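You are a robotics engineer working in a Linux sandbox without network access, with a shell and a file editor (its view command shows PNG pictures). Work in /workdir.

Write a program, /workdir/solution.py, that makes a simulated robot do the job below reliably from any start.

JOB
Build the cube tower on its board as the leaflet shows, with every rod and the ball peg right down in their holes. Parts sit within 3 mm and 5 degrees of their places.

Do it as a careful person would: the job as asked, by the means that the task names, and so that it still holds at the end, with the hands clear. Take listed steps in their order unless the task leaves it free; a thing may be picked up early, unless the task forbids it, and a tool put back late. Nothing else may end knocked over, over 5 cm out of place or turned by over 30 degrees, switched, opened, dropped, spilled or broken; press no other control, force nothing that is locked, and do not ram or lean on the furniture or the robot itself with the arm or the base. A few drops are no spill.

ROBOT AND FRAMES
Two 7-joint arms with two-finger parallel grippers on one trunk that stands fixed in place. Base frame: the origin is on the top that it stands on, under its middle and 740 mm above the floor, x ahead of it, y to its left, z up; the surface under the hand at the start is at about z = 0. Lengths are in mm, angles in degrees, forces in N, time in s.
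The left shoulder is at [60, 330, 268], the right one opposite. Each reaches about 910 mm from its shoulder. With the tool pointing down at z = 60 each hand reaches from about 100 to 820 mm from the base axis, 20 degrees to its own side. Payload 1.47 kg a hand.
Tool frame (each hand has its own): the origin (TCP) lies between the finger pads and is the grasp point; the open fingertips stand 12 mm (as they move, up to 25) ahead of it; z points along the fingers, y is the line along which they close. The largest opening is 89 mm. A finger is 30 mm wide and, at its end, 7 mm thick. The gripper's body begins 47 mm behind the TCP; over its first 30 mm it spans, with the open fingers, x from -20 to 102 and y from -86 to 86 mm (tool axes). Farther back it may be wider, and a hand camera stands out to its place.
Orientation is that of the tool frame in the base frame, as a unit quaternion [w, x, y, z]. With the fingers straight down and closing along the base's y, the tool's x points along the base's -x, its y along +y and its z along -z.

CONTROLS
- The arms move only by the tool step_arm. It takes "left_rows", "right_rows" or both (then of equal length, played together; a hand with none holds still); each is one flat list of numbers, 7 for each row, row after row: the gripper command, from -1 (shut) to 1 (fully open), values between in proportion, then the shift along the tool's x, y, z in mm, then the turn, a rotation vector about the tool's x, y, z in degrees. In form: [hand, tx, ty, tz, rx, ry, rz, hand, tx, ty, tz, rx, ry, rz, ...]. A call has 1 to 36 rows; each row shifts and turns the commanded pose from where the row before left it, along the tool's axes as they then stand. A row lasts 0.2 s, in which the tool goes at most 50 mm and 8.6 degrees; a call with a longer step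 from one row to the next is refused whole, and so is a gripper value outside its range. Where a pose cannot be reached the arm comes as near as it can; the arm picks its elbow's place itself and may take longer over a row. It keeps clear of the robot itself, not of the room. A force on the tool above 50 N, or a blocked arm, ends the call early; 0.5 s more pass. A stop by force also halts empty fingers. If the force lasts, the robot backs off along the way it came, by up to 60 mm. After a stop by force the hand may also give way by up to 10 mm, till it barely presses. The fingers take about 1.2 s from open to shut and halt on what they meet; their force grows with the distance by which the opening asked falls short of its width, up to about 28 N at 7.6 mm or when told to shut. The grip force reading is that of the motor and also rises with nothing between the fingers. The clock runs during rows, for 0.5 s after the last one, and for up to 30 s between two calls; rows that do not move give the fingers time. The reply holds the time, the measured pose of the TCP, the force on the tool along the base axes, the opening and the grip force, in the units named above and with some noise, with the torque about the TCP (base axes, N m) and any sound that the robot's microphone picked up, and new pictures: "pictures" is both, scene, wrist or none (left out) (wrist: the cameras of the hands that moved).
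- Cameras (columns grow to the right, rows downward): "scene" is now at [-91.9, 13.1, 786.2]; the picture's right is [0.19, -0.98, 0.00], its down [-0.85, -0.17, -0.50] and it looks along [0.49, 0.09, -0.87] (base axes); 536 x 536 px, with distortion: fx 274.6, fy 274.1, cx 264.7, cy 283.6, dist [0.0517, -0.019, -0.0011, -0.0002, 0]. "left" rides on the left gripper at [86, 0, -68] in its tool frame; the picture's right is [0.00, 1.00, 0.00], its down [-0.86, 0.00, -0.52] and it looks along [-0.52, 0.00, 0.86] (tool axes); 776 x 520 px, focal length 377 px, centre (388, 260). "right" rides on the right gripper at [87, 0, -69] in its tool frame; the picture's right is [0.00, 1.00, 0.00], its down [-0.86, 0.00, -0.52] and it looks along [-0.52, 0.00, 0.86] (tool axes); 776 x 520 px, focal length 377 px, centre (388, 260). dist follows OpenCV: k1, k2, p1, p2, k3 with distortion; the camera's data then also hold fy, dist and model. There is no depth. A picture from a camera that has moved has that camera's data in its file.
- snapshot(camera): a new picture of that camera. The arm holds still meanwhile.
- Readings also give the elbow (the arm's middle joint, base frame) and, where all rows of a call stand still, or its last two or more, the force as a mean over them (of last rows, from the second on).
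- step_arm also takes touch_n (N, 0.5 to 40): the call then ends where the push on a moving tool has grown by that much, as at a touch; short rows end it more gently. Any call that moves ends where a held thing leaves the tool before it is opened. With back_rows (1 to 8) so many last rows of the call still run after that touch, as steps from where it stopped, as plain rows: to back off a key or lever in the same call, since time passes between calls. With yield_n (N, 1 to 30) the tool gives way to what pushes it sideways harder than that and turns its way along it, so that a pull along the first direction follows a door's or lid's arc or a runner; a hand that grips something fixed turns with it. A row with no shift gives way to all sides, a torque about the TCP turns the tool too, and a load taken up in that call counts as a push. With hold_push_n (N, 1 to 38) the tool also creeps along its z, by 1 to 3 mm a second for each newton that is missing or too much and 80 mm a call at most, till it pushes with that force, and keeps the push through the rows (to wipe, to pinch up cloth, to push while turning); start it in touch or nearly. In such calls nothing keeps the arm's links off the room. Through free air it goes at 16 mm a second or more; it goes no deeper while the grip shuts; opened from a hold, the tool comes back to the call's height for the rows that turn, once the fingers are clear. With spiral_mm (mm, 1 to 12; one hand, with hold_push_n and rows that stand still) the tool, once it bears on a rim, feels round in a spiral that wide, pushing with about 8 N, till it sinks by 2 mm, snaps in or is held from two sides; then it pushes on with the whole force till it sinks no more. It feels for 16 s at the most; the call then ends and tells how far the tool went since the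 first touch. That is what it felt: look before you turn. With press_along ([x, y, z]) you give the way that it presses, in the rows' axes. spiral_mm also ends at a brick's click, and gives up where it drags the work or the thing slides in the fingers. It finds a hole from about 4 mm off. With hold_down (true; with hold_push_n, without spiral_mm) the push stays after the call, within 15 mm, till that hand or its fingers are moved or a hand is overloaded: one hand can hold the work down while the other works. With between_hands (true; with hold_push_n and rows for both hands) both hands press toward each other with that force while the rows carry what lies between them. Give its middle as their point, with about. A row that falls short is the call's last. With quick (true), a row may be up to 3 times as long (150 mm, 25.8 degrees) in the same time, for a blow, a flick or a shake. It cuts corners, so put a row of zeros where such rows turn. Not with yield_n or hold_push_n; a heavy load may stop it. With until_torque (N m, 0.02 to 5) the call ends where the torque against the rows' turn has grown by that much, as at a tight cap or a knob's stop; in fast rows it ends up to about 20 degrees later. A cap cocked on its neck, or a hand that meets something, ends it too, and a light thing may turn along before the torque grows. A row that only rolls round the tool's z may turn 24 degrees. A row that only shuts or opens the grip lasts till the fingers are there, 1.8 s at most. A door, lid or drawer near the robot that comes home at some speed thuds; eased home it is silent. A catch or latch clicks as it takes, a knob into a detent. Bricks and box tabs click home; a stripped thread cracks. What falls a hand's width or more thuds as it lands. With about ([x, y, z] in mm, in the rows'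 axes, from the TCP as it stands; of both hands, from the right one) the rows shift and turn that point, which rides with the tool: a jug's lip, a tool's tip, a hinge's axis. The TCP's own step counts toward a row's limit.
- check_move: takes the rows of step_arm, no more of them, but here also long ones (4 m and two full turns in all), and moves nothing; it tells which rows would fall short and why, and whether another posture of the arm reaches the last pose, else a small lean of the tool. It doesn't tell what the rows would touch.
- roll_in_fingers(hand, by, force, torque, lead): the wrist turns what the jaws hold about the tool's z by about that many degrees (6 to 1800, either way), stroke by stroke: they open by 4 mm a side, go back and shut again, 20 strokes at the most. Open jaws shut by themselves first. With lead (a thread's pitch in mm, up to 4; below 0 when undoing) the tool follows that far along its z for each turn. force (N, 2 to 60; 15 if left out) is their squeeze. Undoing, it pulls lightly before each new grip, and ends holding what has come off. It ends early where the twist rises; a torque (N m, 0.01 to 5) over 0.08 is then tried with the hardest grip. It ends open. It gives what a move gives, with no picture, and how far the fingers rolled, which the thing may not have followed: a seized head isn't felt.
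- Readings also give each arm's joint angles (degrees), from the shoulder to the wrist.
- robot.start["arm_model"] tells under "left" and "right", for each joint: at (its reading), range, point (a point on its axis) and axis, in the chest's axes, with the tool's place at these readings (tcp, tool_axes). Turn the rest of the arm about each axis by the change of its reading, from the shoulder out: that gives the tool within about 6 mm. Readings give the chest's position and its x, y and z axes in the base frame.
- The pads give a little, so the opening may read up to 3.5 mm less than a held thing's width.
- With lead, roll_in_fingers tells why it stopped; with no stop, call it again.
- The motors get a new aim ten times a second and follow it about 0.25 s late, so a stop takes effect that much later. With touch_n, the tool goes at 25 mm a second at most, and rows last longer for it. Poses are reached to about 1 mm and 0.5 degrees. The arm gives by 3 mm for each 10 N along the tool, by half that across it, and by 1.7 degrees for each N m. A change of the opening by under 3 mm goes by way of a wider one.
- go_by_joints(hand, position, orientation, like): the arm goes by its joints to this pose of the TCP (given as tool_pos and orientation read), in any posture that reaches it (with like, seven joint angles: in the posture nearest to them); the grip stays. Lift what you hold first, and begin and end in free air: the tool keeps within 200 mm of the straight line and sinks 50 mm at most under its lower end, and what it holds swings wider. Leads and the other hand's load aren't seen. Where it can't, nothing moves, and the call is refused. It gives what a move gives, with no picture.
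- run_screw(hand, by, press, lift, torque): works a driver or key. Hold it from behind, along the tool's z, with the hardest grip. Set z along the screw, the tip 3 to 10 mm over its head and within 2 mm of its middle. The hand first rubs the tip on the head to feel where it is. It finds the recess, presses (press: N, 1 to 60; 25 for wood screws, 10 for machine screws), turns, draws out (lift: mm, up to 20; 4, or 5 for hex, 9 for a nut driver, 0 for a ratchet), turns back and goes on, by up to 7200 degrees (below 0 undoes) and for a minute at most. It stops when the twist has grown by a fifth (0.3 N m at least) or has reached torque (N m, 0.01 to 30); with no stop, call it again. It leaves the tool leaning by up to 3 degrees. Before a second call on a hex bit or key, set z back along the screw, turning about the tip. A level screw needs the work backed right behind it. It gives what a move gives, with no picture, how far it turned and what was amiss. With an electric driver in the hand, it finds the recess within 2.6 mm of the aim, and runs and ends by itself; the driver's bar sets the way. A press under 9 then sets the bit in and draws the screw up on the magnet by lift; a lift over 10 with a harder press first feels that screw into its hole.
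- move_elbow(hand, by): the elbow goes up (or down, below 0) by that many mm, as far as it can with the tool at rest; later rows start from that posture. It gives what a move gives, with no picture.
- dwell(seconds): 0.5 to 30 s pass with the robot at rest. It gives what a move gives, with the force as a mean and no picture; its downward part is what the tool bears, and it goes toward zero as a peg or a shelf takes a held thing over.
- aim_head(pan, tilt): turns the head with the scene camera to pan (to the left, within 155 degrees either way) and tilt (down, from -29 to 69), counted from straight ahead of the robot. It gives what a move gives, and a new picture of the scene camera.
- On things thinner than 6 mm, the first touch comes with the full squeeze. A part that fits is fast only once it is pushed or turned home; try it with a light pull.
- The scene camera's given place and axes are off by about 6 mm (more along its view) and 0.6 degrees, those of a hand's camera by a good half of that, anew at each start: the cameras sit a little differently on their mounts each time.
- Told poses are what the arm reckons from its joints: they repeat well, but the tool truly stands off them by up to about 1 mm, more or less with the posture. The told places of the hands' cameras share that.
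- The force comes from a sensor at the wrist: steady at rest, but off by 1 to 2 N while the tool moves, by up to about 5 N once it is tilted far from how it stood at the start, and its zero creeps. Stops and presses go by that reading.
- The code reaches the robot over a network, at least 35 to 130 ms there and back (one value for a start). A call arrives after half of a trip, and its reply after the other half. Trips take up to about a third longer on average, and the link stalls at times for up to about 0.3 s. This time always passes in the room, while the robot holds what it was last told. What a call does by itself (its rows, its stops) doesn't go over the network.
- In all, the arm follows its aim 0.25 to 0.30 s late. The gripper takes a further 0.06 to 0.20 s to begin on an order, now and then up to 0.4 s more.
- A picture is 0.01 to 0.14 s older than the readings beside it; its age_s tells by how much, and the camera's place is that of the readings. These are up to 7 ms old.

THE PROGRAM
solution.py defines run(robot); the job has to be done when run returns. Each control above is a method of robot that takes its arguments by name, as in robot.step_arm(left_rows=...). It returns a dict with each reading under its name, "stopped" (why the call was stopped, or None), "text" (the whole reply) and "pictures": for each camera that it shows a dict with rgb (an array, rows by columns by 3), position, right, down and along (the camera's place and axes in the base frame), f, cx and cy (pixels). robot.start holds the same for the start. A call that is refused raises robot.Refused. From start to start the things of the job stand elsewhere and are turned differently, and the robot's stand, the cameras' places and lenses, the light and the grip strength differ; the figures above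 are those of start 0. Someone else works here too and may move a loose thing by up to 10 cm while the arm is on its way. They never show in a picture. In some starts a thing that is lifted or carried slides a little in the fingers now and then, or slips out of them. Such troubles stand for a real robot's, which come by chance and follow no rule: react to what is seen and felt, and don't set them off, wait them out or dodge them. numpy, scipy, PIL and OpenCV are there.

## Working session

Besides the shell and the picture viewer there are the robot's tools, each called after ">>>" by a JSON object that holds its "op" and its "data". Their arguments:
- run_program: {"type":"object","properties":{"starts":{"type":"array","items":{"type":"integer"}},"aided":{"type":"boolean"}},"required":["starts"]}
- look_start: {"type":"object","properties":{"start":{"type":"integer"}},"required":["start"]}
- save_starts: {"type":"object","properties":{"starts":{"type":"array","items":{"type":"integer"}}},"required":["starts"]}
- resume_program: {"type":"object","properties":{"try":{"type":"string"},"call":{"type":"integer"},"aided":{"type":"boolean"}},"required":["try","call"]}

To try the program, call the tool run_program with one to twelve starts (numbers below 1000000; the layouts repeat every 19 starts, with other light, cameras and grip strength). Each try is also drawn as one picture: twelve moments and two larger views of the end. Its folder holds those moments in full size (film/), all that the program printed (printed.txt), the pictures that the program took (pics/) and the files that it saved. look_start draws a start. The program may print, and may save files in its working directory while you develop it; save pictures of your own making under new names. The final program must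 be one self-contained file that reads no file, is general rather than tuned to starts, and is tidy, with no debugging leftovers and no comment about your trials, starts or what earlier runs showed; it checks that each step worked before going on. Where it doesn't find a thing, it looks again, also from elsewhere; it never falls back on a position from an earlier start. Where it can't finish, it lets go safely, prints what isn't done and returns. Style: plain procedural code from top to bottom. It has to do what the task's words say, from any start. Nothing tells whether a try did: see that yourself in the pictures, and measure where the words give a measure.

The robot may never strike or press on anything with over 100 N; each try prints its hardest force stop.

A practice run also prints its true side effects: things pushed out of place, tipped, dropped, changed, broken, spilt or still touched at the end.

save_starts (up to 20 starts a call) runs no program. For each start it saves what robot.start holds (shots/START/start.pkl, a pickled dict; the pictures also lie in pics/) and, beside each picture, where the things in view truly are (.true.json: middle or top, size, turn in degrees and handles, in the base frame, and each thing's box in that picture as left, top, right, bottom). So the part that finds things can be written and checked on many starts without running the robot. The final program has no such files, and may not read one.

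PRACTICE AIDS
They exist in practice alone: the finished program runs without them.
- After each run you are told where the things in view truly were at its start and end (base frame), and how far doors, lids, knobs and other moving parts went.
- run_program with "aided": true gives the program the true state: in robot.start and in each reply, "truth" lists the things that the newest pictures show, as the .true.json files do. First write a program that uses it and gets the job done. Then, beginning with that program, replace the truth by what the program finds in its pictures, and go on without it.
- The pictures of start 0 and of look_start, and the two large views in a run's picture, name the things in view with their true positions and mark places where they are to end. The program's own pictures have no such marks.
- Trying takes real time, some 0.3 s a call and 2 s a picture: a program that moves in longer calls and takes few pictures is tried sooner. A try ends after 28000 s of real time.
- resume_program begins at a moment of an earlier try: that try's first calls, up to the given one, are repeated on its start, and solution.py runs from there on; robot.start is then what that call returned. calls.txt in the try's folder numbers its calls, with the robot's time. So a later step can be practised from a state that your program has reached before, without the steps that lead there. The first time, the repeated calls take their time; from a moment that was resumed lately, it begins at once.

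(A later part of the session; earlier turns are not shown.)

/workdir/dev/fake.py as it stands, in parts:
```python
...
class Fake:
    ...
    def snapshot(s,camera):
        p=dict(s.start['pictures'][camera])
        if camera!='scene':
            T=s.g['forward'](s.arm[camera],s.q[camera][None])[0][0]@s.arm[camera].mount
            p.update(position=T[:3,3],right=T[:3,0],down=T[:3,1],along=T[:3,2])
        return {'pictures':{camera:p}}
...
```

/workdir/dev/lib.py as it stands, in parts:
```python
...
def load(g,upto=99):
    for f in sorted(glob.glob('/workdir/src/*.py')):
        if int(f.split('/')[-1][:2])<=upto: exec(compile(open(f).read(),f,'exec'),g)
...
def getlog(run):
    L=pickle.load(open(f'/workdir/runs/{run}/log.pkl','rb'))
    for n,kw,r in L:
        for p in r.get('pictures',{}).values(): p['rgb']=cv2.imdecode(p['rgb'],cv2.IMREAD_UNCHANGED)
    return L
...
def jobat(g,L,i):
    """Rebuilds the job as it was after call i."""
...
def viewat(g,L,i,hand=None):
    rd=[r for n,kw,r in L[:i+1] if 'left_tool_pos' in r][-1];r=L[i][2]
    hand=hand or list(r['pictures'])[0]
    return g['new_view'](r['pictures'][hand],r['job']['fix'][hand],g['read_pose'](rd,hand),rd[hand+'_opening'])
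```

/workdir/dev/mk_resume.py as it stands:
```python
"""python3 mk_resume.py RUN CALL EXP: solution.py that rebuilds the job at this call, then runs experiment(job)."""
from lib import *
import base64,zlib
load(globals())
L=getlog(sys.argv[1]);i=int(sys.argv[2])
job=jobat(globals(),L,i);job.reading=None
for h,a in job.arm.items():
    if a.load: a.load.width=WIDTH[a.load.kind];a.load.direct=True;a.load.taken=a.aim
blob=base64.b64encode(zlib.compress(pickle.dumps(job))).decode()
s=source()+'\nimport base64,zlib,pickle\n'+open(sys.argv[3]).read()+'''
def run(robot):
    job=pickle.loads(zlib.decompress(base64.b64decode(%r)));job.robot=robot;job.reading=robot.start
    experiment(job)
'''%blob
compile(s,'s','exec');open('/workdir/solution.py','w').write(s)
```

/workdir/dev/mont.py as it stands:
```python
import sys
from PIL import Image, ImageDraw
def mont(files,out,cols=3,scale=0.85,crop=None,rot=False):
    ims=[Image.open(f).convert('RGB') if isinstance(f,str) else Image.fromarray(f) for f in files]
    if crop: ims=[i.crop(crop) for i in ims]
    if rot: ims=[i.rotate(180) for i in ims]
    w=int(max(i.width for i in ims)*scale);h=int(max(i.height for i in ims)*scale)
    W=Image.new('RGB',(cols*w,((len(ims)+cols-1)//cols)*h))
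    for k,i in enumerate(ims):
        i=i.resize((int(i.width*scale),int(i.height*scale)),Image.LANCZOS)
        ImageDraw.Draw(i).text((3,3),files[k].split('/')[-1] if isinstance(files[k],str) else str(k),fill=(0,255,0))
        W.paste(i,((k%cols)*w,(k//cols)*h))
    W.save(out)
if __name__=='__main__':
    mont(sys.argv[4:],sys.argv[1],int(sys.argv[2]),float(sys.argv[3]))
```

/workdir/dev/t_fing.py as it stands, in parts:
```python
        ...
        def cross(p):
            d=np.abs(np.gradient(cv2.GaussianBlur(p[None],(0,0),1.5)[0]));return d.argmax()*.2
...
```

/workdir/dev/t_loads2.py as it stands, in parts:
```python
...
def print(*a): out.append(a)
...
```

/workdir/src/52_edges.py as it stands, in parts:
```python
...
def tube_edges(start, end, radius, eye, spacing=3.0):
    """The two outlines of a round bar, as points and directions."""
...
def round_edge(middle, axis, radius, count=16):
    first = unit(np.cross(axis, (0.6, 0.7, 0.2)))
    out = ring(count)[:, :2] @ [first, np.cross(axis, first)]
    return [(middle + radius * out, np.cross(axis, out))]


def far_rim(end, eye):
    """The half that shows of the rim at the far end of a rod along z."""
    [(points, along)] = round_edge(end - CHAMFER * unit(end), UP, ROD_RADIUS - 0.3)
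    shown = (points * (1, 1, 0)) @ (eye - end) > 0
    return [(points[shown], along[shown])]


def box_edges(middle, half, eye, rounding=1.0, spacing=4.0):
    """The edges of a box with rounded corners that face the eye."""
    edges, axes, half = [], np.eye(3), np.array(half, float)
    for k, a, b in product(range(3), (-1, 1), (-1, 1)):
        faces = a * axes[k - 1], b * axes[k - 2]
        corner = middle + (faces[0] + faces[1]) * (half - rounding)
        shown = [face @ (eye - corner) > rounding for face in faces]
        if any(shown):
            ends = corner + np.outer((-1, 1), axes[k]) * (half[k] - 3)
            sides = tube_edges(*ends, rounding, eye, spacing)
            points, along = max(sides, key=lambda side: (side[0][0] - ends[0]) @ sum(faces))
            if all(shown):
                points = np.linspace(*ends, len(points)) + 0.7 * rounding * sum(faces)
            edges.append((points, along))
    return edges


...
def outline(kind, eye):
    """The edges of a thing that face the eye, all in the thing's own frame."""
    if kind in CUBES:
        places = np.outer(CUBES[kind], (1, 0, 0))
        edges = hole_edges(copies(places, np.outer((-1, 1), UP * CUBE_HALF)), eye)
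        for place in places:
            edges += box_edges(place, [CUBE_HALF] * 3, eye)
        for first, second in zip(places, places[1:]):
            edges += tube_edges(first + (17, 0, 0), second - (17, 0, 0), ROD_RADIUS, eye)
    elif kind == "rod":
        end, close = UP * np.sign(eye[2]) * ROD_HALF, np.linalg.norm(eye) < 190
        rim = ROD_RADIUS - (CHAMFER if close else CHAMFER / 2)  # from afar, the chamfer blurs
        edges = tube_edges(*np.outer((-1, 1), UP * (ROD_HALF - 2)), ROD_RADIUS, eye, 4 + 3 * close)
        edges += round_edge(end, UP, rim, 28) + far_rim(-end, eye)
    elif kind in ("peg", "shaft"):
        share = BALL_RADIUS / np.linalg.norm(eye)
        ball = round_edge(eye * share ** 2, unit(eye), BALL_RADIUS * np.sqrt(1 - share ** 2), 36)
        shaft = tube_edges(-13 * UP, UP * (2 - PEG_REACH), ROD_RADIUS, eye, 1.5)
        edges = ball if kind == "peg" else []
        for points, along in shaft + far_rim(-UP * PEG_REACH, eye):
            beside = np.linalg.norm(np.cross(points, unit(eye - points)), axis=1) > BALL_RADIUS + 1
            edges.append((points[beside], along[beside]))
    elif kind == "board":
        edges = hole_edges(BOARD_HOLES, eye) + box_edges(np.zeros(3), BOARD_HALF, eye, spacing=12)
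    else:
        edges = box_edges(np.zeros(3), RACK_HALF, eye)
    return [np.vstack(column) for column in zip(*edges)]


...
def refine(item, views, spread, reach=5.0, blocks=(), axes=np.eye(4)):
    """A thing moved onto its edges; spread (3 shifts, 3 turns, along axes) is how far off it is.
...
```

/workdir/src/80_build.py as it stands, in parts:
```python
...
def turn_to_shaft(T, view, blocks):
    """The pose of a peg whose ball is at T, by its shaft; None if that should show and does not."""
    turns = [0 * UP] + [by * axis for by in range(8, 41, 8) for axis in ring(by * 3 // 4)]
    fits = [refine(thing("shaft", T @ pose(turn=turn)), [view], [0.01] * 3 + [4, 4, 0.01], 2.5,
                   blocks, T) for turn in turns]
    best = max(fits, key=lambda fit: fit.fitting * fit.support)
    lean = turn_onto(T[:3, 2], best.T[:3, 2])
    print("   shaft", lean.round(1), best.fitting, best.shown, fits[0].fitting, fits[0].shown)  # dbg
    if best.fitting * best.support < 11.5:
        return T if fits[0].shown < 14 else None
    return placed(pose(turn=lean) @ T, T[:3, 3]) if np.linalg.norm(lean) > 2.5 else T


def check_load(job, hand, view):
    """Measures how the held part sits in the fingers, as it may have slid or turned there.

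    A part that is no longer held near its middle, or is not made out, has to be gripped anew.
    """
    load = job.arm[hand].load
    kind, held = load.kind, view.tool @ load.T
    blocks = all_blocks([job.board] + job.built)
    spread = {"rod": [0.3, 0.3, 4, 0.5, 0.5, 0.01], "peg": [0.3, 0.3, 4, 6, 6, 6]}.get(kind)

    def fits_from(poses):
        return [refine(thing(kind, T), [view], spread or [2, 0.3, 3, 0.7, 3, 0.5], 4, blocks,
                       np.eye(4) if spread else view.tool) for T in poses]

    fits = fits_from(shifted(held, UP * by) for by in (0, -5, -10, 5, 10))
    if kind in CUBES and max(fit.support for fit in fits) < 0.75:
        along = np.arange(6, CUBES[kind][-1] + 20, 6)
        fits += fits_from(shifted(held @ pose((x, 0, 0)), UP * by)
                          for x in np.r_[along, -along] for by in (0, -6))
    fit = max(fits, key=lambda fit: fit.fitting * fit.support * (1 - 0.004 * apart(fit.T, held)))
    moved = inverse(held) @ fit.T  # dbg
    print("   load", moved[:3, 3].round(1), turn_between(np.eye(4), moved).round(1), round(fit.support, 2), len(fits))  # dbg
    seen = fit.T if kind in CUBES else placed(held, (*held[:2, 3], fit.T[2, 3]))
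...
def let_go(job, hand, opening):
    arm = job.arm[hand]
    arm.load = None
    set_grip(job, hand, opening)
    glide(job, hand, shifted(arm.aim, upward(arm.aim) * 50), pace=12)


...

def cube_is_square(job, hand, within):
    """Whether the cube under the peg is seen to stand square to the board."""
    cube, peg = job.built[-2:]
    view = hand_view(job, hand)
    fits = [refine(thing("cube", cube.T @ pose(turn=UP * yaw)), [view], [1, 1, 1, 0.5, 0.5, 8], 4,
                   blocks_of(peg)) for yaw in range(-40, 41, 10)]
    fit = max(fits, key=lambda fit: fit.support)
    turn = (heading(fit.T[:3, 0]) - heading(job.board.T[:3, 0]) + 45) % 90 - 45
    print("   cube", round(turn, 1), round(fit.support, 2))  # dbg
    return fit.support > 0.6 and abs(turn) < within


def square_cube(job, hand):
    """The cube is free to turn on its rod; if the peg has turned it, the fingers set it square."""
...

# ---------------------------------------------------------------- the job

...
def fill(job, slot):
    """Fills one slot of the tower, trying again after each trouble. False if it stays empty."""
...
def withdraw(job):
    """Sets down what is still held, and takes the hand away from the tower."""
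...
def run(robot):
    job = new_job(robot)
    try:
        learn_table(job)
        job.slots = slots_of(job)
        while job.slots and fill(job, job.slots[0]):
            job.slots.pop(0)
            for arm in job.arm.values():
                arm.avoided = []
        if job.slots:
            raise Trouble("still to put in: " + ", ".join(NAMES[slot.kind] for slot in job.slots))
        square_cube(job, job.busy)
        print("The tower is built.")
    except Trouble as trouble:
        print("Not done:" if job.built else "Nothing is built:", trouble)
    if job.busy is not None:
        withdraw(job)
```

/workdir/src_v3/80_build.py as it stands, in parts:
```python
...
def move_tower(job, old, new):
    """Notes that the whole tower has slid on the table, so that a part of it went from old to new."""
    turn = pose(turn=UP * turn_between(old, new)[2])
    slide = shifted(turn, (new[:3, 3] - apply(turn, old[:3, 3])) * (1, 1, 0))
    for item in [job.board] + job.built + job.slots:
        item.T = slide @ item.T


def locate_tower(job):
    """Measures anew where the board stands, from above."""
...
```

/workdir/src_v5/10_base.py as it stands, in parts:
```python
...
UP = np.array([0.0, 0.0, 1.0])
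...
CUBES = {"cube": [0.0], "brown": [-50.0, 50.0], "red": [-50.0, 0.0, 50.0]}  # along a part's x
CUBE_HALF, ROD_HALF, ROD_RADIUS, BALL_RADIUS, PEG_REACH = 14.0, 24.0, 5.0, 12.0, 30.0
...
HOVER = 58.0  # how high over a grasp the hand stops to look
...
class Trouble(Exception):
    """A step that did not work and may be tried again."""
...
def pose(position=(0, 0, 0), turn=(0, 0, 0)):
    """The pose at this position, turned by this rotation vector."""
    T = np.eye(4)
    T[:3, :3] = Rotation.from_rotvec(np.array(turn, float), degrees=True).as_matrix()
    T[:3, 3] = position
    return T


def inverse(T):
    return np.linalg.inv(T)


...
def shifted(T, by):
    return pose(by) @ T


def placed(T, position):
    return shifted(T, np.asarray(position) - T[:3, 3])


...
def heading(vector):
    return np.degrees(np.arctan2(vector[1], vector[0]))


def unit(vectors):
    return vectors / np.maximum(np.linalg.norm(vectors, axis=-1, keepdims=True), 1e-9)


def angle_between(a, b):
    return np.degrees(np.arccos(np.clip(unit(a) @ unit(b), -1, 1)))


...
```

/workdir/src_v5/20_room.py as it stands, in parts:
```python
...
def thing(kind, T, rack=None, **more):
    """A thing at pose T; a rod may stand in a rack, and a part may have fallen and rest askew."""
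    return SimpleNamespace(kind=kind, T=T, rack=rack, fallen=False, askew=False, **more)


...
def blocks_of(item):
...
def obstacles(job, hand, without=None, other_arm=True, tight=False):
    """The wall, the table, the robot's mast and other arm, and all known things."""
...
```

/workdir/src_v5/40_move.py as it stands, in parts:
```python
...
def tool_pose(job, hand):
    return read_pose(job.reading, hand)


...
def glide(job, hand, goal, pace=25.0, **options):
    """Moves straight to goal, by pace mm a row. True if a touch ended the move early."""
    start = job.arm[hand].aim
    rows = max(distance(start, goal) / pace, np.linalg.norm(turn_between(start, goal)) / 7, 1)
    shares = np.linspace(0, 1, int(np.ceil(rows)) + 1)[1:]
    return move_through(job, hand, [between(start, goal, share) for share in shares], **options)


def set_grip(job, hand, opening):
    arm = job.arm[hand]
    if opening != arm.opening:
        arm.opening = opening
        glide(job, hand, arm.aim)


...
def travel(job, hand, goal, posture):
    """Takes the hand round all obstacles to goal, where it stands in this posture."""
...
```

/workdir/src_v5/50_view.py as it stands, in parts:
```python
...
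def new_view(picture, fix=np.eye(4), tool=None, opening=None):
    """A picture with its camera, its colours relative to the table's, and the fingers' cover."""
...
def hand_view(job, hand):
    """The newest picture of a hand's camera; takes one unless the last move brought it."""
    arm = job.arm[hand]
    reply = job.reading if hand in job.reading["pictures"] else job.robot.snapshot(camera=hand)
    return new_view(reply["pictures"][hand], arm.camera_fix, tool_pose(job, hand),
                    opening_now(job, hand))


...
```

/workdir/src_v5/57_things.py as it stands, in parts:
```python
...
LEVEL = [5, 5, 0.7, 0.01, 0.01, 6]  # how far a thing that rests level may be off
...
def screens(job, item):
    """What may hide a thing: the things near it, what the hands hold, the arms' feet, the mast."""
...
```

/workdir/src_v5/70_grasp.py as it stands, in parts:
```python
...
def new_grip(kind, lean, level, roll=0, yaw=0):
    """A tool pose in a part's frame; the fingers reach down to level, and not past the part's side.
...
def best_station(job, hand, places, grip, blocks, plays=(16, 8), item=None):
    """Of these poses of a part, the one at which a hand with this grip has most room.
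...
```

>>> {"op": "resume_program", "data": {"try": "019_start155", "call": 391, "aided": true}}

```text
start 155: the program ran to its end; ended at 614 s after 18 calls; force stops 0; side effects: none; picture: runs/023_start155/film.png
truly, at the start (base frame, mm): silver rod middle [275.0, 154.0, 32.0], turned -102.0 degrees; silver rod middle [266.0, 111.0, 32.0], turned -102.0 degrees; silver rod middle [257.0, 68.0, 32.0], turned -102.0 degrees; silver rod middle [318.0, 145.0, 32.0], turned -102.0 degrees; brown two-cube link middle [241.0, 311.0, 14.0], turned 42.0 degrees; brown two-cube link middle [424.0, 108.0, 14.0], turned -40.0 degrees; silver rod middle [309.0, 102.0, 32.0], turned -102.0 degrees; silver rod middle [300.0, 59.0, 32.0], turned -102.0 degrees; silver rod middle [257.0, -233.0, 32.0], turned -96.0 degrees; silver rod middle [252.0, -277.0, 32.0], turned -96.0 degrees; red three-cube link middle [422.0, -296.0, 14.0], turned -74.0 degrees; red three-cube link middle [521.0, -311.0, 14.0], turned -71.0 degrees; silver rod middle [248.0, -320.0, 32.0], turned -96.0 degrees; silver rod middle [301.0, -238.0, 32.0], turned -96.0 degrees; red three-cube link middle [490.0, -48.0, 14.0], turned 83.0 degrees; silver rod middle [296.0, -281.0, 32.0], turned -96.0 degrees
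truly, at the end (base frame, mm): silver rod middle [334.0, -130.0, 141.0], turned -130.0 degrees; silver rod middle [384.0, -130.0, 87.0], turned -134.0 degrees; silver rod middle [385.0, -130.0, 33.0], turned -100.0 degrees; silver rod middle [335.0, -30.0, 141.0], turned -125.0 degrees; brown two-cube link middle [285.0, -80.0, 60.0], turned -90.0 degrees; brown two-cube link middle [385.0, -80.0, 60.0], turned -90.0 degrees; silver rod middle [385.0, -30.0, 87.0], turned -98.0 degrees; silver rod middle [385.0, -30.0, 33.0], turned -101.0 degrees; red three-cube link middle [335.0, -130.0, 114.0], turned 0.0 degrees; red three-cube link middle [335.0, -80.0, 168.0], turned 90.0 degrees; silver rod middle [335.0, -80.0, 195.0], turned -90.0 degrees; red three-cube link middle [335.0, -30.0, 114.0], turned 0.0 degrees; silver rod middle [284.0, -130.0, 87.0], turned -65.0 degrees; brown cube middle [335.0, -80.0, 222.0], turned -91.0 degrees; yellow ball peg middle [560.0, 124.0, 9.0], turned -173.0 degrees; tower board middle [335.0, -80.0, 10.0], turned -90.0 degrees
start [('silver ro', [336.0, -127.0, 141.0], -130.0), ('silver ro', [336.0, -27.0, 141.0], -124.0), ('red three', [338.0, -76.0, 168.0], 90.0), ('silver ro', [342.0, -78.0, 195.0], -91.0)]
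over [('silver ro', [336.0, -127.0, 141.0], -130.0), ('silver ro', [336.0, -27.0, 141.0], -124.0), ('red three', [338.0, -76.0, 168.0], 90.0), ('silver ro', [342.0, -78.0, 195.0], -91.0)]
shut [-0.3, -0.2, 0.1] 28.0 [('silver ro', [336.0, -128.0, 141.0], -130.0), ('silver ro', [336.0, -28.0, 141.0], -124.0), ('red three', [338.0, -77.0, 168.0], 90.0), ('silver ro', [342.0, -78.0, 195.0], -91.0)]
after [('silver ro', [336.0, -129.0, 141.0], -130.0), ('silver ro', [336.0, -29.0, 141.0], -124.0), ('red three', [338.0, -78.0, 168.0], 90.0), ('silver ro', [342.0, -79.0, 195.0], -91.0)]
over [('silver ro', [336.0, -129.0, 141.0], -130.0), ('silver ro', [336.0, -29.0, 141.0], -124.0), ('red three', [338.0, -78.0, 168.0], 90.0), ('silver ro', [342.0, -79.0, 195.0], -91.0)]
shut [-0.3, 0.0, 0.0] 28.0 [('silver ro', [334.0, -130.0, 141.0], -130.0), ('silver ro', [335.0, -30.0, 141.0], -125.0), ('red three', [335.0, -80.0, 168.0], 90.0), ('silver ro', [334.0, -81.0, 195.0], -91.0)]
after [('silver ro', [334.0, -130.0, 141.0], -130.0), ('silver ro', [335.0, -30.0, 141.0], -125.0), ('red three', [335.0, -80.0, 168.0], 90.0), ('silver ro', [335.0, -80.0, 195.0], -90.0)]
```

```bash
cd /workdir/dev; cat > t_fin.py <<'E'
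from lib import *
load(globals())
import os
for run in sorted(os.listdir('/workdir/runs')):
    if not os.path.exists(f'/workdir/runs/{run}/log.pkl') or int(run[:3])<14: continue
    L=getlog(run)
    idx=[i for i,(n,kw,r) in enumerate(L) if n=='snapshot' and r.get('where',[0,0])[-2]=='confirm' and len(r['job']['built'])==17]
    if not idx: continue
    i=idx[-1];job=jobat(globals(),L,i);view=viewat(globals(),L,i)
    cube=job.built[-1];peg=job.slots[0];job.built.append(peg)
    out=[]
    for d in ((0,0),(4,-3)):
        b=refine(thing('board',shifted(job.board.T,(*d,0))),[view],LEVEL,6,screens(job,job.board))
        out.append(b)
    fits = [refine(thing("cube", cube.T @ pose(turn=UP * yaw)), [view], [1, 1, 1, 0.5, 0.5, 8], 4, blocks_of(peg)) for yaw in range(-40, 41, 10)]
    f=max(fits,key=lambda f:f.support)
    print(run[:3],run[9:],'board',[((b.T-job.board.T)[:2,3].round(1).tolist(),round(b.support,2),b.shown) for b in out],'cube',(f.T-out[0].T)[:2,3].round(1),round(f.support,2))
E
python3 t_fin.py | sed 's/np.float64//g;s/np.int64//g'
```

```text
014 114 board [([0.0, -0.4], (0.9), 71), ([0.0, -0.4], (0.89), 71)] cube [ 0.6 -0.8] 0.75
014 115 board [([0.1, 0.1], (0.76), 70), ([0.1, 0.1], (0.77), 70)] cube [2.8 2.2] 0.65
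014 116 board [([-0.9, -0.2], (0.93), 68), ([-0.9, -0.2], (0.9), 69)] cube [1.3 1.1] 0.91
014 117 board [([0.1, -0.6], (0.96), 68), ([0.1, -0.6], (0.96), 68)] cube [-0.2  0.3] 0.91
014 118 board [([-0.6, 0.5], (0.99), 67), ([-0.6, 0.5], (0.99), 67)] cube [ 0.6 -1.4] 0.81
014 119 board [([0.3, -0.1], (0.88), 67), ([0.3, -0.1], (0.88), 67)] cube [ 0.2 -0.1] 0.8
014 120 board [([-0.8, -0.4], (0.87), 54), ([-0.8, -0.4], (0.87), 54)] cube [0.1 0.4] 0.82
014 121 board [([0.1, -0.1], (0.97), 72), ([0.1, -0.1], (0.97), 72)] cube [-0.  -0.3] 0.93
014 122 board [([0.3, 0.6], (0.81), 70), ([0.3, 0.6], (0.81), 70)] cube [-0.1 -0.3] 0.91
014 123 board [([0.9, 0.2], (0.91), 70), ([0.9, 0.2], (0.93), 70)] cube [-0.3 -0.6] 0.84
015 124 board [([-0.1, 0.8], (0.97), 72), ([-0.1, 0.8], (0.97), 72)] cube [0.8 0.3] 0.89
015 125 board [([1.1, 0.0], (0.93), 70), ([1.1, 0.0], (0.93), 70)] cube [-0.1  0. ] 0.93
015 126 board [([-0.9, -1.3], (0.87), 60), ([-0.9, -1.3], (0.88), 60)] cube [0.3 0.9] 0.8
015 127 board [([-0.2, 0.7], (0.95), 97), ([-0.2, 0.7], (0.93), 97)] cube [ 0.1 -1.1] 0.27
015 128 board [([-0.6, -0.1], (0.92), 59), ([-0.6, -0.1], (0.92), 59)] cube [0.4 0.7] 0.82
015 129 board [([0.8, 1.0], (0.82), 71), ([0.8, 1.0], (0.83), 71)] cube [-0.6 -0.4] 0.75
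015 130 board [([-0.5, 0.1], (0.97), 70), ([-0.5, 0.1], (0.97), 70)] cube [ 0.8 -0.7] 0.98
015 131 board [([-0.6, 0.7], (0.91), 65), ([-0.6, 0.7], (0.88), 65)] cube [-0.1 -0.4] 0.86
015 132 board [([-1.2, -1.2], (0.74), 57), ([-1.2, -1.6], (0.64), 58)] cube [ 1.7 -0.3] 0.84
017 57 board [([-0.5, 0.5], (0.89), 71), ([-0.5, 0.5], (0.89), 71)] cube [0. 0.] 0.86
017 63 board [([0.2, 0.3], (0.95), 61), ([0.2, 0.3], (0.95), 61)] cube [-0.6 -0.4] 0.82
018 133 board [([0.1, 0.4], (0.91), 67), ([0.1, 0.4], (0.91), 67)] cube [ 0.4 -0.6] 0.86
018 134 board [([0.3, -0.3], (0.94), 69), ([0.3, -0.3], (0.94), 69)] cube [-0.4  0.4] 0.89
018 135 board [([0.2, 0.4], (0.95), 73), ([0.2, 0.4], (0.95), 73)] cube [-0.1  0.5] 0.91
018 136 board [([-0.7, -0.6], (0.97), 66), ([-0.7, -0.6], (0.97), 66)] cube [ 0.5 -0.2] 0.88
018 137 board [([-0.2, 0.6], (0.88), 68), ([-0.2, 0.6], (0.9), 68)] cube [ 0.6 -0.4] 0.95
018 138 board [([-0.3, -0.5], (0.93), 61), ([-0.3, -0.6], (0.92), 61)] cube [-0.1 -0.9] 0.77
018 139 board [([-0.1, -0.4], (0.89), 61), ([-0.1, -0.4], (0.87), 61)] cube [-0.   0.1] 0.8
018 140 board [([0.9, -1.2], (0.77), 79), ([0.9, -1.2], (0.76), 79)] cube [-1.   1.8] 0.7
018 141 board [([-0.9, 0.1], (0.83), 30), ([-0.9, 0.1], (0.87), 30)] cube [ 0.8 -0.5] 0.91
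018 142 board [([0.3, -0.3], (0.89), 71), ([0.3, -0.3], (0.89), 71)] cube [ 0.2 -0.1] 0.8
018 143 board [([-0.4, -1.2], (0.94), 62), ([-0.4, -1.2], (0.95), 62)] cube [-0.2 -0.1] 0.75
018 144 board [([1.1, 0.7], (0.95), 77), ([1.1, 0.7], (0.97), 77)] cube [ 0.2 -0.6] 0.91
020 154 board [([0.2, 0.6], (0.96), 72), ([0.2, 0.6], (0.93), 72)] cube [-0.2 -0.1] 0.93
020 155 board [([-0.5, -0.2], (0.92), 66), ([-0.5, -0.2], (0.92), 66)] cube [ 0.6 -0.7] 0.93
```

```bash
cd /workdir/dev; python3 - <<'E'
p='/workdir/src/80_build.py';s=open(p).read()
old=s[s.index('def cube_is_square'):s.index('# ---------------------------------------------------------------- the job')]
new='''def cube_is_right(job, hand, share):
    """Whether the cube is seen over the board's middle and square to it, by a share of the play."""
    board, (cube, peg) = job.board, job.built[-2:]
    view = hand_view(job, hand)
    fit = refine(board, [view], LEVEL, 9, screens(job, board))
    print("   board", (fit.T - board.T)[:2, 3].round(1), round(fit.support, 2))  # dbg
    if fit.support > 0.6:
        move_tower(job, board.T, fit.T)
    cube.T = placed(board.T, (*board.T[:2, 3], cube.T[2, 3]))
    fits = [refine(thing("cube", cube.T @ pose(turn=UP * yaw)), [view], [1, 1, 1, 0.5, 0.5, 8], 4,
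                   blocks_of(peg)) for yaw in range(-40, 41, 10)]
    fit = max(fits, key=lambda fit: fit.support)
    off = inverse(cube.T) @ fit.T
    turn = (heading(off[:3, 0]) + 45) % 90 - 45
    print("   cube", off[:2, 3].round(1), round(turn, 1), round(fit.support, 2))  # dbg
    return fit.support > 0.6 and np.linalg.norm(off[:2, 3]) < 3 * share and abs(turn) < 5 * share


def straighten_cube(job, hand):
    """The cube can turn on its rod, and the top can tip; the closing fingers set both right."""
    if cube_is_right(job, hand, 0.6):
        return
    cube, grip = job.built[-2], new_grip("cube", 0, -4)
    for yaws in ((0, 180), (90, 270)):
        places = [cube.T @ pose(turn=UP * yaw) for yaw in yaws]
        station = best_station(job, hand, places, grip, obstacles(job, hand, cube), plays=[36])
        if station is not None:
            goal = station.place @ grip.T
            set_grip(job, hand, station.opening)
            travel(job, hand, shifted(goal, UP * HOVER), station.posture)
            if not glide(job, hand, goal, pace=5, touch_n=5):
                set_grip(job, hand, grip.width - 2)
            let_go(job, hand, station.opening)
    if not cube_is_right(job, hand, 1):
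        raise Trouble("the cube may not stand straight on the tower")


'''
s=s.replace(old,new).replace("        square_cube(job, job.busy)","        straighten_cube(job, job.busy)")
open(p,'w').write(s)
E
cat > t_fin.py <<'E'
from lib import *
load(globals())
import os,builtins
for run in sorted(os.listdir('/workdir/runs')):
    if not os.path.exists(f'/workdir/runs/{run}/log.pkl') or int(run[:3])<14: continue
    L=getlog(run)
    idx=[i for i,(n,kw,r) in enumerate(L) if n=='snapshot' and r.get('where',[0,0])[-2]=='confirm' and len(r['job']['built'])==17]
    if not idx: continue
    i=idx[-1];view=viewat(globals(),L,i);hand_view=lambda job,hand:view
    buf=[];print=lambda *a:buf.append(' '.join(str(x) for x in a).strip())
    for d in ((0,0,0),(7,-6,0)):
        job=jobat(globals(),L,i);job.built.append(job.slots.pop(0));move_tower(job,job.board.T,shifted(job.board.T,d))
        buf.append(str(cube_is_right(job,'left',0.6)))
    builtins.print(run[:3],run[9:],' '.join(buf))
E
python3 t_fin.py
```

```text
014 114 board [ 0.  -0.4] 0.9 cube [ 0.6 -1.2] -0.2 0.93 True board [-6.6  5.7] 0.72 cube [ 0.2 -1.3] -0.3 0.93 True
014 115 board [0.1 0.1] 0.76 cube [2.6 1.9] 0.8 0.63 False board [-6.8  6.1] 0.73 cube [2.6 1.9] 0.8 0.65 False
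014 116 board [-0.9 -0.2] 0.93 cube [1.1 0.7] -1.3 0.91 True board [-7.8  5.8] 0.82 cube [1.  0.6] -1.2 0.91 True
014 117 board [ 0.1 -0.6] 0.96 cube [-0.3  0.3] 1.5 0.89 True board [-6.8  5.5] 0.78 cube [-0.3  0.3] 1.3 0.91 True
014 118 board [-0.6  0.5] 0.99 cube [ 0.6 -1.3] -0.8 0.88 True board [-5.   6.5] 0.38 cube [-1.1  1.3] -26.7 0.36 False
014 119 board [ 0.3 -0.1] 0.88 cube [ 0.2 -0.2] 2.4 0.77 True board [2.6 2.3] 0.22 cube [ 1.3 -0.2] 33.9 0.32 False
014 120 board [-0.8 -0.4] 0.87 cube [0.1 0.2] 2.5 0.73 True board [0.9 2.6] 0.18 cube [0.4 0.8] -32.8 0.3 False
014 121 board [ 0.1 -0.1] 0.97 cube [-0.3 -0.7] -0.7 0.86 True board [-6.9  5.9] 0.82 cube [-0.1 -0.4] 1.8 0.89 True
014 122 board [0.3 0.6] 0.83 cube [-0.1 -0.3] 0.7 0.89 True board [-3.8  6.5] 0.41 cube [ 0.4 -0.3] -0.7 0.52 False
014 123 board [0.9 0.2] 0.93 cube [-0.3 -0.8] 0.7 0.84 True board [-6.2  6.2] 0.76 cube [-0.3 -0.8] 1.0 0.86 True
015 124 board [-0.1  0.8] 0.97 cube [ 0.9 -0.2] 0.8 0.89 True board [-6.9  3.4] 0.55 cube [-0.9 -1. ] 18.6 0.53 False
015 125 board [1.1 0. ] 0.93 cube [-0.1  0. ] 3.6 0.93 False board [-3.4  3.3] 0.23 cube [-1.3  0.1] -37.2 0.37 False
015 126 board [-0.9 -1.3] 0.88 cube [-0.1  0.6] 2.6 0.77 True board [1.7 5.1] 0.25 cube [0.1 0.1] 32.4 0.34 False
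015 127 board [-0.2  0.7] 0.94 cube [2.1 1.4] -20.4 0.3 False board [-3.4  4. ] 0.35 cube [-2.3 -0.9] -9.0 0.3 False
015 128 board [-0.6 -0.1] 0.92 cube [-0.   0.4] 3.1 0.77 False board [0.8 1.9] 0.24 cube [0.9 0.7] 35.6 0.41 False
015 129 board [0.8 1. ] 0.82 cube [-0.7 -0.3] 0.8 0.75 True board [-6.2  7. ] 0.76 cube [-0.7 -0.3] 0.8 0.75 True
015 130 board [-0.5  0.1] 0.97 cube [ 0.7 -0.8] 0.8 0.93 True board [-0.7  6.2] 0.3 cube [-1.5  0.4] 19.3 0.33 False
015 131 board [-0.6  0.7] 0.89 cube [-0.3 -0.6] 1.8 0.86 True board [-3.4 -2.2] 0.21 cube [1.  0.3] 11.3 0.43 False
015 132 board [-1.2 -1.1] 0.69 cube [ 1.4 -0.8] -0.1 0.93 True board [-5.5  6.1] 0.43 cube [ 0.6 -0.7] 25.2 0.36 False
017 57 board [-0.5  0.5] 0.9 cube [-0.1 -0.1] 18.9 0.93 False board [-7.2  6.8] 0.65 cube [-0.3 -0.3] 18.7 0.88 False
017 63 board [0.2 0.3] 0.93 cube [-0.7 -0.4] 18.3 0.81 False board [-0.5  3.5] 0.24 cube [-0.9  1.2] 42.6 0.35 False
018 133 board [0.1 0.4] 0.91 cube [ 0.4 -0.4] -0.5 0.82 True board [-6.6  6.4] 0.75 cube [ 0.1 -0.5] -0.4 0.84 True
018 134 board [ 0.3 -0.3] 0.94 cube [-0.4  0.4] -1.4 0.84 True board [-3.4  5.8] 0.38 cube [0.4 0.7] -42.4 0.62 False
018 135 board [0.2 0.4] 0.95 cube [-0.1  0.3] 0.8 0.93 True board [-5.9  4.1] 0.4 cube [ 1.1 -0.4] -0.4 0.57 False
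018 136 board [-0.7 -0.6] 0.97 cube [ 0.4 -0.3] 0.8 0.86 True board [-5.7  5.5] 0.52 cube [-1.   0.7] -26.4 0.42 False
018 137 board [-0.2  0.6] 0.88 cube [ 0.3 -0.6] 1.8 0.93 True board [-7.1  6.6] 0.77 cube [ 0.3 -0.6] 1.7 0.91 True
018 138 board [-0.3 -0.5] 0.93 cube [-0.1 -0.7] 1.9 0.8 True board [-1.2  2.9] 0.18 cube [ 0.8 -0.5] 32.3 0.37 False
018 139 board [-0.1 -0.4] 0.9 cube [-0. -0.] 2.2 0.75 True board [-6.9  5.5] 0.81 cube [-0.1  0. ] 2.3 0.75 True
018 140 board [ 0.9 -1.2] 0.76 cube [-0.9  1.7] 0.4 0.78 False board [-0.2  0.4] 0.23 cube [0.5 1.4] 10.5 0.4 False
018 141 board [-0.9  0.1] 0.83 cube [ 0.8 -0.4] -0.7 0.91 True board [ 4.7 -0.5] 0.33 cube [ 2. -1.] 11.5 0.47 False
018 142 board [ 0.3 -0.3] 0.89 cube [ 0.1 -0.3] 0.5 0.7 True board [-6.7  5.6] 0.74 cube [ 0.1 -0.1] 1.8 0.75 True
018 143 board [-0.4 -1.2] 0.95 cube [-0.1 -0.2] 2.9 0.7 True board [2.5 5.2] 0.25 cube [-0.1  0.9] -44.1 0.35 False
018 144 board [1.1 0.7] 0.96 cube [ 0.4 -0.5] 0.8 0.95 True board [-5.8 -3.1] 0.41 cube [-0.4 -0.2] 42.9 0.49 False
020 154 board [0.2 0.6] 0.97 cube [-0.1 -0.2] 0.6 0.93 True board [-6.7  6.6] 0.82 cube [-0.2 -0.2] 0.7 0.93 True
020 155 board [-0.5 -0.2] 0.92 cube [ 0.5 -0.8] 1.6 0.93 True board [-7.2  5.9] 0.58 cube [ 1.9 -1.8] 4.4 0.42 False
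```

```bash
cd /workdir/dev; python3 - <<'E'
p='/workdir/src/80_build.py';s=open(p).read()
s=s.replace('''def cube_is_right(job, hand, share):
    """Whether the cube is seen over the board's middle and square to it, by a share of the play."""
''','''def cube_is_right(job, hand, shift, angle):
    """Whether the cube is seen over the board's middle and square to it, within these limits."""
''').replace('''LEVEL, 9, screens(job, board))''','''LEVEL, 6, screens(job, board))''').replace('''        move_tower(job, board.T, fit.T)
    cube.T''','''        move_tower(job, board.T, fit.T)
    else:
        locate_tower(job, hand)
    cube.T''').replace("< 3 * share and abs(turn) < 5 * share","< shift and abs(turn) < angle").replace("cube_is_right(job, hand, 0.6)","cube_is_right(job, hand, 2, 2.5)").replace("cube_is_right(job, hand, 1)","cube_is_right(job, hand, 3, 5)")
open(p,'w').write(s)
E
cat > exp10.py <<'E'
def true(job,tag):
    r=job.robot.snapshot(camera='right')
    print(tag,[(t['name'][:9],t['centre']) for t in r['truth'] if t['centre'][2]>160 and t['centre'][0]<400])
def experiment(job):
    # the failed try's moment: the peg has just turned in the fingers
    hand='right';job.busy=hand
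    for h,a in job.arm.items(): a.aim=tool_pose(job,h)
    job.arm['left'].opening=44.
    job.arm[hand].load.T=job.arm[hand].load.T@pose((0,0,-1.5))
    print(fill(job,job.slots[0]))
    straighten_cube(job,hand)
    withdraw(job)
E
python3 mk_resume.py 020_start155 361 exp10.py
```

```text
(no output)
```

>>> {"op": "resume_program", "data": {"try": "019_start155", "call": 377}}

```text
start 155: the program ran to its end; ended at 589 s after 15 calls; force stops 0; side effects: none; picture: runs/024_start155/film.png
truly, at the start (base frame, mm): silver rod middle [275.0, 154.0, 32.0], turned -102.0 degrees; silver rod middle [266.0, 111.0, 32.0], turned -102.0 degrees; silver rod middle [257.0, 68.0, 32.0], turned -102.0 degrees; silver rod middle [318.0, 145.0, 32.0], turned -102.0 degrees; brown two-cube link middle [241.0, 311.0, 14.0], turned 42.0 degrees; brown two-cube link middle [424.0, 108.0, 14.0], turned -40.0 degrees; silver rod middle [309.0, 102.0, 32.0], turned -102.0 degrees; silver rod middle [300.0, 59.0, 32.0], turned -102.0 degrees; silver rod middle [257.0, -233.0, 32.0], turned -96.0 degrees; silver rod middle [252.0, -277.0, 32.0], turned -96.0 degrees; red three-cube link middle [422.0, -296.0, 14.0], turned -74.0 degrees; red three-cube link middle [521.0, -311.0, 14.0], turned -71.0 degrees; silver rod middle [248.0, -320.0, 32.0], turned -96.0 degrees; silver rod middle [301.0, -238.0, 32.0], turned -96.0 degrees; red three-cube link middle [490.0, -48.0, 14.0], turned 83.0 degrees; silver rod middle [296.0, -281.0, 32.0], turned -96.0 degrees
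truly, at the end (base frame, mm): silver rod middle [335.0, -130.0, 141.0], turned -126.0 degrees; silver rod middle [385.0, -130.0, 87.0], turned -129.0 degrees; silver rod middle [385.0, -130.0, 33.0], turned -100.0 degrees; silver rod middle [336.0, -30.0, 141.0], turned -124.0 degrees; brown two-cube link middle [285.0, -80.0, 60.0], turned -90.0 degrees; brown two-cube link middle [385.0, -80.0, 60.0], turned -90.0 degrees; silver rod middle [386.0, -30.0, 87.0], turned -100.0 degrees; silver rod middle [385.0, -30.0, 33.0], turned -101.0 degrees; red three-cube link middle [335.0, -130.0, 114.0], turned 0.0 degrees; red three-cube link middle [335.0, -80.0, 168.0], turned 90.0 degrees; silver rod middle [285.0, -130.0, 33.0], turned -80.0 degrees; red three-cube link middle [335.0, -30.0, 114.0], turned 0.0 degrees; brown cube middle [335.0, -80.0, 222.0], turned -90.0 degrees; yellow ball peg middle [335.0, -80.0, 245.0], turned 6.0 degrees; rod rack middle [274.0, -279.0, 10.0], turned -96.0 degrees; rod rack middle [287.0, 106.0, 10.0], turned -102.0 degrees
   load [-0.1  0.5 -3.6] [-3.6 -1.   9.8] 0.71 5
   shaft [-16.4 -17.   -0. ] 15 16 8 22
Trying again: the ball peg has slid in the fingers
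   load [-0.1  0.2  0.9] [-1.8 -1.4 -7.3] 0.92 5
   shaft [-1.2 -0.4  0. ] 16 16 16 16
   seat [-0.2 -0.4] 0.85 1.0
      1.1
   load [ 0.1  0.7 -0.2] [0.3 1.9 9. ] 1.0 5
   shaft [ 21.3 -16.8  -0.1] 9 13 6 6
   sits [0.9 0.3 0.9] 0.2
   built [-0.2 -0.2 -1.4] [ 0. -0.  0.] 1.0 1.0
True
   board [ 0.2 -0.3] 0.94
   cube [-0.4  0.3] -1.2 0.95
```

```bash
cd /workdir/dev; python3 - <<'E'
p='/workdir/src/52_edges.py';s=open(p).read()
old=s[s.index('    elif kind in ("peg", "shaft"):'):s.index('    elif kind == "board":')]
s=s.replace(old,'''    elif kind in ("peg", "ball", "shaft"):
        edges = ball_edges(eye) * (kind != "shaft") + shaft_edges(eye) * (kind != "ball")
''')
s=s.replace('''def box_edges(middle''','''def ball_edges(eye):
    share = BALL_RADIUS / np.linalg.norm(eye)
    return round_edge(eye * share ** 2, unit(eye), BALL_RADIUS * np.sqrt(1 - share ** 2), 36)


def shaft_edges(eye):
    """What shows of the peg's shaft beside its ball."""
    sides, edges = tube_edges(-13 * UP, UP * (2 - PEG_REACH), ROD_RADIUS, eye, 1.5), []
    for points, along in sides + far_rim(-UP * PEG_REACH, eye):
        beside = np.linalg.norm(np.cross(points, unit(eye - points)), axis=1) > BALL_RADIUS + 1
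        edges.append((points[beside], along[beside]))
    return edges


def box_edges(middle''')
open(p,'w').write(s)
p='/workdir/src/80_build.py';s=open(p).read()
old=s[s.index('    spread = {"rod": [0.3'):s.index('    fits = fits_from(shifted(held, UP * by) for by in (0, -5')]
s=s.replace(old,'''    spread, axes = (([2, 0.3, 3, 0.7, 3, 0.5], view.tool) if kind in CUBES
                    else ([0.3, 0.3, 4, 0.5, 0.5, 0.01], np.eye(4)))

    def fits_from(poses):
        shape = "ball" if kind == "peg" else kind
        return [refine(thing(shape, T), [view], spread, 4, blocks, axes) for T in poses]

''')
open(p,'w').write(s)
E
cat > t_peg4.py <<'E'
from lib import *
load(globals())
import builtins
from multiprocessing import Pool
from types import SimpleNamespace as NS
D=pickle.load(open('pegs.pkl','rb'))
buf=[];print=lambda *a:buf.append(' '.join(str(x) for x in a).strip())
def one(k):
    cv2.setNumThreads(1);o=D[k];buf.clear()
    v=new_view(o['pic'],o['fix'],o['tool'],o['opening'])
    ld=thing('peg',o['load'].copy(),direct=True)
    job=NS(arm={'h':NS(load=ld)},built=[thing(*b) for b in o['built']],board=[thing(*b) for b in o['things'] if b[0]=='board'][0])
    check_load(job,'h',v);m=inverse(o['load'])@ld.T
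    sup=float(buf[0].split()[-2])
    return k,o['run'],o['where'],np.linalg.norm(m[:3,3]).round(1),angle_between(m[:3,2],UP).round(1),ld.direct,sup
with Pool(2) as p: R=p.map(one,[k for k,o in enumerate(D) if o['where']!='look'])
for r in R:
    if r[3]>1.5 or r[4]>0.1 or not r[5] or r[6]<.85: builtins.print(*r)
builtins.print(len(R))
E
OMP_NUM_THREADS=1 OPENBLAS_NUM_THREADS=1 python3 t_peg4.py
python3 - <<'E'
import glob,re
for s in (150,152,156):
    c=[l.split() for l in open(f'/workdir/runs/019_start{s}/calls.txt')]
    seq=''.join({'snapshot':'S','step_arm':'.','go_by_joints':'J'}.get(x[3],'?') for x in c if len(x)>3 and x[0].isdigit())
    print(s,seq[:200])
E
```

```text
0 013_start48 put_in 2.9 0.0 True 0.93
2 014_start115 put_in 0.6 8.9 True 1.0
17 015_start125 put_in 0.2 15.1 True 1.0
19 015_start125 put_in 0.3 16.5 True 1.0
21 015_start125 put_in 0.8 14.3 True 1.0
23 015_start125 put_in 0.3 14.0 True 1.0
28 015_start127 take 0.7 9.3 True 0.91
31 015_start127 put_in 0.1 16.5 True 1.0
33 015_start127 put_in 0.3 24.3 True 1.0
35 015_start127 put_in 0.3 16.8 True 1.0
39 015_start127 put_in 0.0 0.0 False 1.0
40 015_start127 put_in 0.0 0.0 False 1.0
41 015_start127 put_in 0.1 16.2 True 1.0
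42 015_start127 put_in 0.0 0.0 False 1.0
46 015_start128 put_in 0.0 15.6 True 1.0
54 015_start130 put_in 0.3 19.4 True 1.0
57 015_start131 put_in 0.0 0.0 False 1.0
59 015_start131 put_in 0.1 13.3 True 1.0
61 015_start131 put_in 0.3 12.6 True 1.0
64 015_start132 put_in 0.5 0.0 True 0.71
65 015_start132 sits_right 0.5 0.0 True 0.79
78 017_start63 put_in 0.2 2.5 True 0.96
101 018_start140 take 0.1 0.0 True 0.62
102 018_start140 put_in 1.0 7.8 True 0.91
105 018_start141 take 0.2 0.0 True 0.8
114 018_start144 take 0.2 10.1 True 1.0
124 019_start155 put_in 4.8 24.9 True 1.0
125 019_start155 sits_right 4.9 0.0 True 1.0
120
150 JJSJSJSJSSJSJSJSJSJSJJSJSJSJSJSJSJSJSJ.JS.....SJS....S..SJ.JS.....SJS....S..SJJ.S.....SJS....S..SJJS.....SJS..S..SJJS.......JSJSJS.JS.....SJS..S..S.J.S.....S.J.S..S..SJS.....SJS..S..SJS.....SJS..S..SJ
152 JJSJSJSJSSJSJSJSJSJSJJSJSJSJSJSJSJSJS.JS.....SJS..S..SJS.....SJS....S..SJ.JS.....SJS....S..SJS.....SJ.S....S..SJJ.S....J.JSJSJSJ.JJ.S.....S.JJ......JSJSJSJ.JS.....SJS..S..SJ.JS.....SJS..S..SJS.....SJS
156 JJSJSJSJSSJSJSJSJSJSJJSJSJSJSJSJSJSJSJ.JS.....SJS....S..SJS.....SJS....S..SJ.JS.....SJS....S..SJS.....SJS....S..SJJS.....SJS..S..SJ.J.S.......J..JSJSJS.JS.....S.JS..S..SJS.....SJS..S..SJJS.....SJS..S.
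```

```bash
cd /workdir/dev; python3 - <<'E'
p='/workdir/src/80_build.py';s=open(p).read()
s=s.replace("return T if fits[0].shown < 14 else None","return T if fits[0].shown < 14 or fits[0].support > 0.55 else None")
old=s[s.index('    spread, axes = (('):s.index('    fits = fits_from(shifted(held, UP * by) for by in (0, -5')]
s=s.replace(old,'''    spread = {"rod": [0.3, 0.3, 4, 0.5, 0.5, 0.01], "peg": [0.6, 0.6, 4, 1, 1, 1]}.get(kind)
    shape, axes = "ball" if kind == "peg" else kind, np.eye(4) if spread else view.tool

    def fits_from(poses):
        return [refine(thing(shape, T), [view], spread or [2, 0.3, 3, 0.7, 3, 0.5], 4, blocks, axes)
                for T in poses]

''')
open(p,'w').write(s)
E
OMP_NUM_THREADS=1 OPENBLAS_NUM_THREADS=1 python3 t_peg4.py
python3 - <<'E'
import glob,re,cv2,numpy as np,os
ims=[]
for s,pat in ((150,'S.......J'),(152,'S....J.JS'),(156,'S.......J')):
    c=[l.split() for l in open(f'/workdir/runs/019_start{s}/calls.txt')]
    seq=''.join({'snapshot':'S','step_arm':'.','go_by_joints':'J'}.get(x[3],'?') for x in c if len(x)>3 and x[0].isdigit())
    k=seq[:seq.index(pat)].count('S')
    fs=sorted(f for f in os.listdir(f'/workdir/runs/019_start{s}/pics') if f.endswith('png') and not f.startswith('000'))
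    for f in fs[k:k+3]:
        im=cv2.imread(f'/workdir/runs/019_start{s}/pics/'+f);cv2.putText(im,f'{s} {f}',(10,25),0,0.8,(0,255,0),2);ims.append(cv2.resize(im,None,fx=.7,fy=.7))
cv2.imwrite('/workdir/v/c.png',np.vstack([np.hstack(ims[i:i+3]) for i in (0,3,6)]))
E
```

```text
0 013_start48 put_in 3.0 0.0 True 0.86
2 014_start115 put_in 0.2 9.0 True 1.0
3 014_start116 put_in 1.8 0.0 True 1.0
17 015_start125 put_in 0.3 15.8 True 1.0
19 015_start125 put_in 0.1 17.2 True 1.0
21 015_start125 put_in 1.2 14.9 True 1.0
23 015_start125 put_in 0.8 14.8 True 1.0
28 015_start127 take 0.3 9.4 True 0.91
31 015_start127 put_in 0.4 16.9 True 1.0
33 015_start127 put_in 0.1 24.2 True 1.0
35 015_start127 put_in 0.1 17.1 True 1.0
39 015_start127 put_in 0.0 0.0 False 1.0
40 015_start127 put_in 0.0 0.0 False 1.0
41 015_start127 put_in 0.0 15.9 True 1.0
42 015_start127 put_in 0.0 0.0 False 1.0
46 015_start128 put_in 0.2 16.0 True 1.0
48 015_start129 take 1.7 0.0 True 1.0
54 015_start130 put_in 0.0 19.9 True 1.0
59 015_start131 put_in 0.1 13.7 True 1.0
61 015_start131 put_in 0.6 13.4 True 1.0
64 015_start132 put_in 0.0 2.6 True 1.0
78 017_start63 put_in 0.5 2.6 True 0.96
101 018_start140 take 0.8 2.8 True 1.0
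102 018_start140 put_in 0.4 8.1 True 1.0
114 018_start144 take 0.1 10.2 True 1.0
117 020_start154 take 1.9 0.0 True 1.0
124 019_start155 put_in 5.4 24.9 True 1.0
125 019_start155 sits_right 5.4 0.0 True 1.0
120
```

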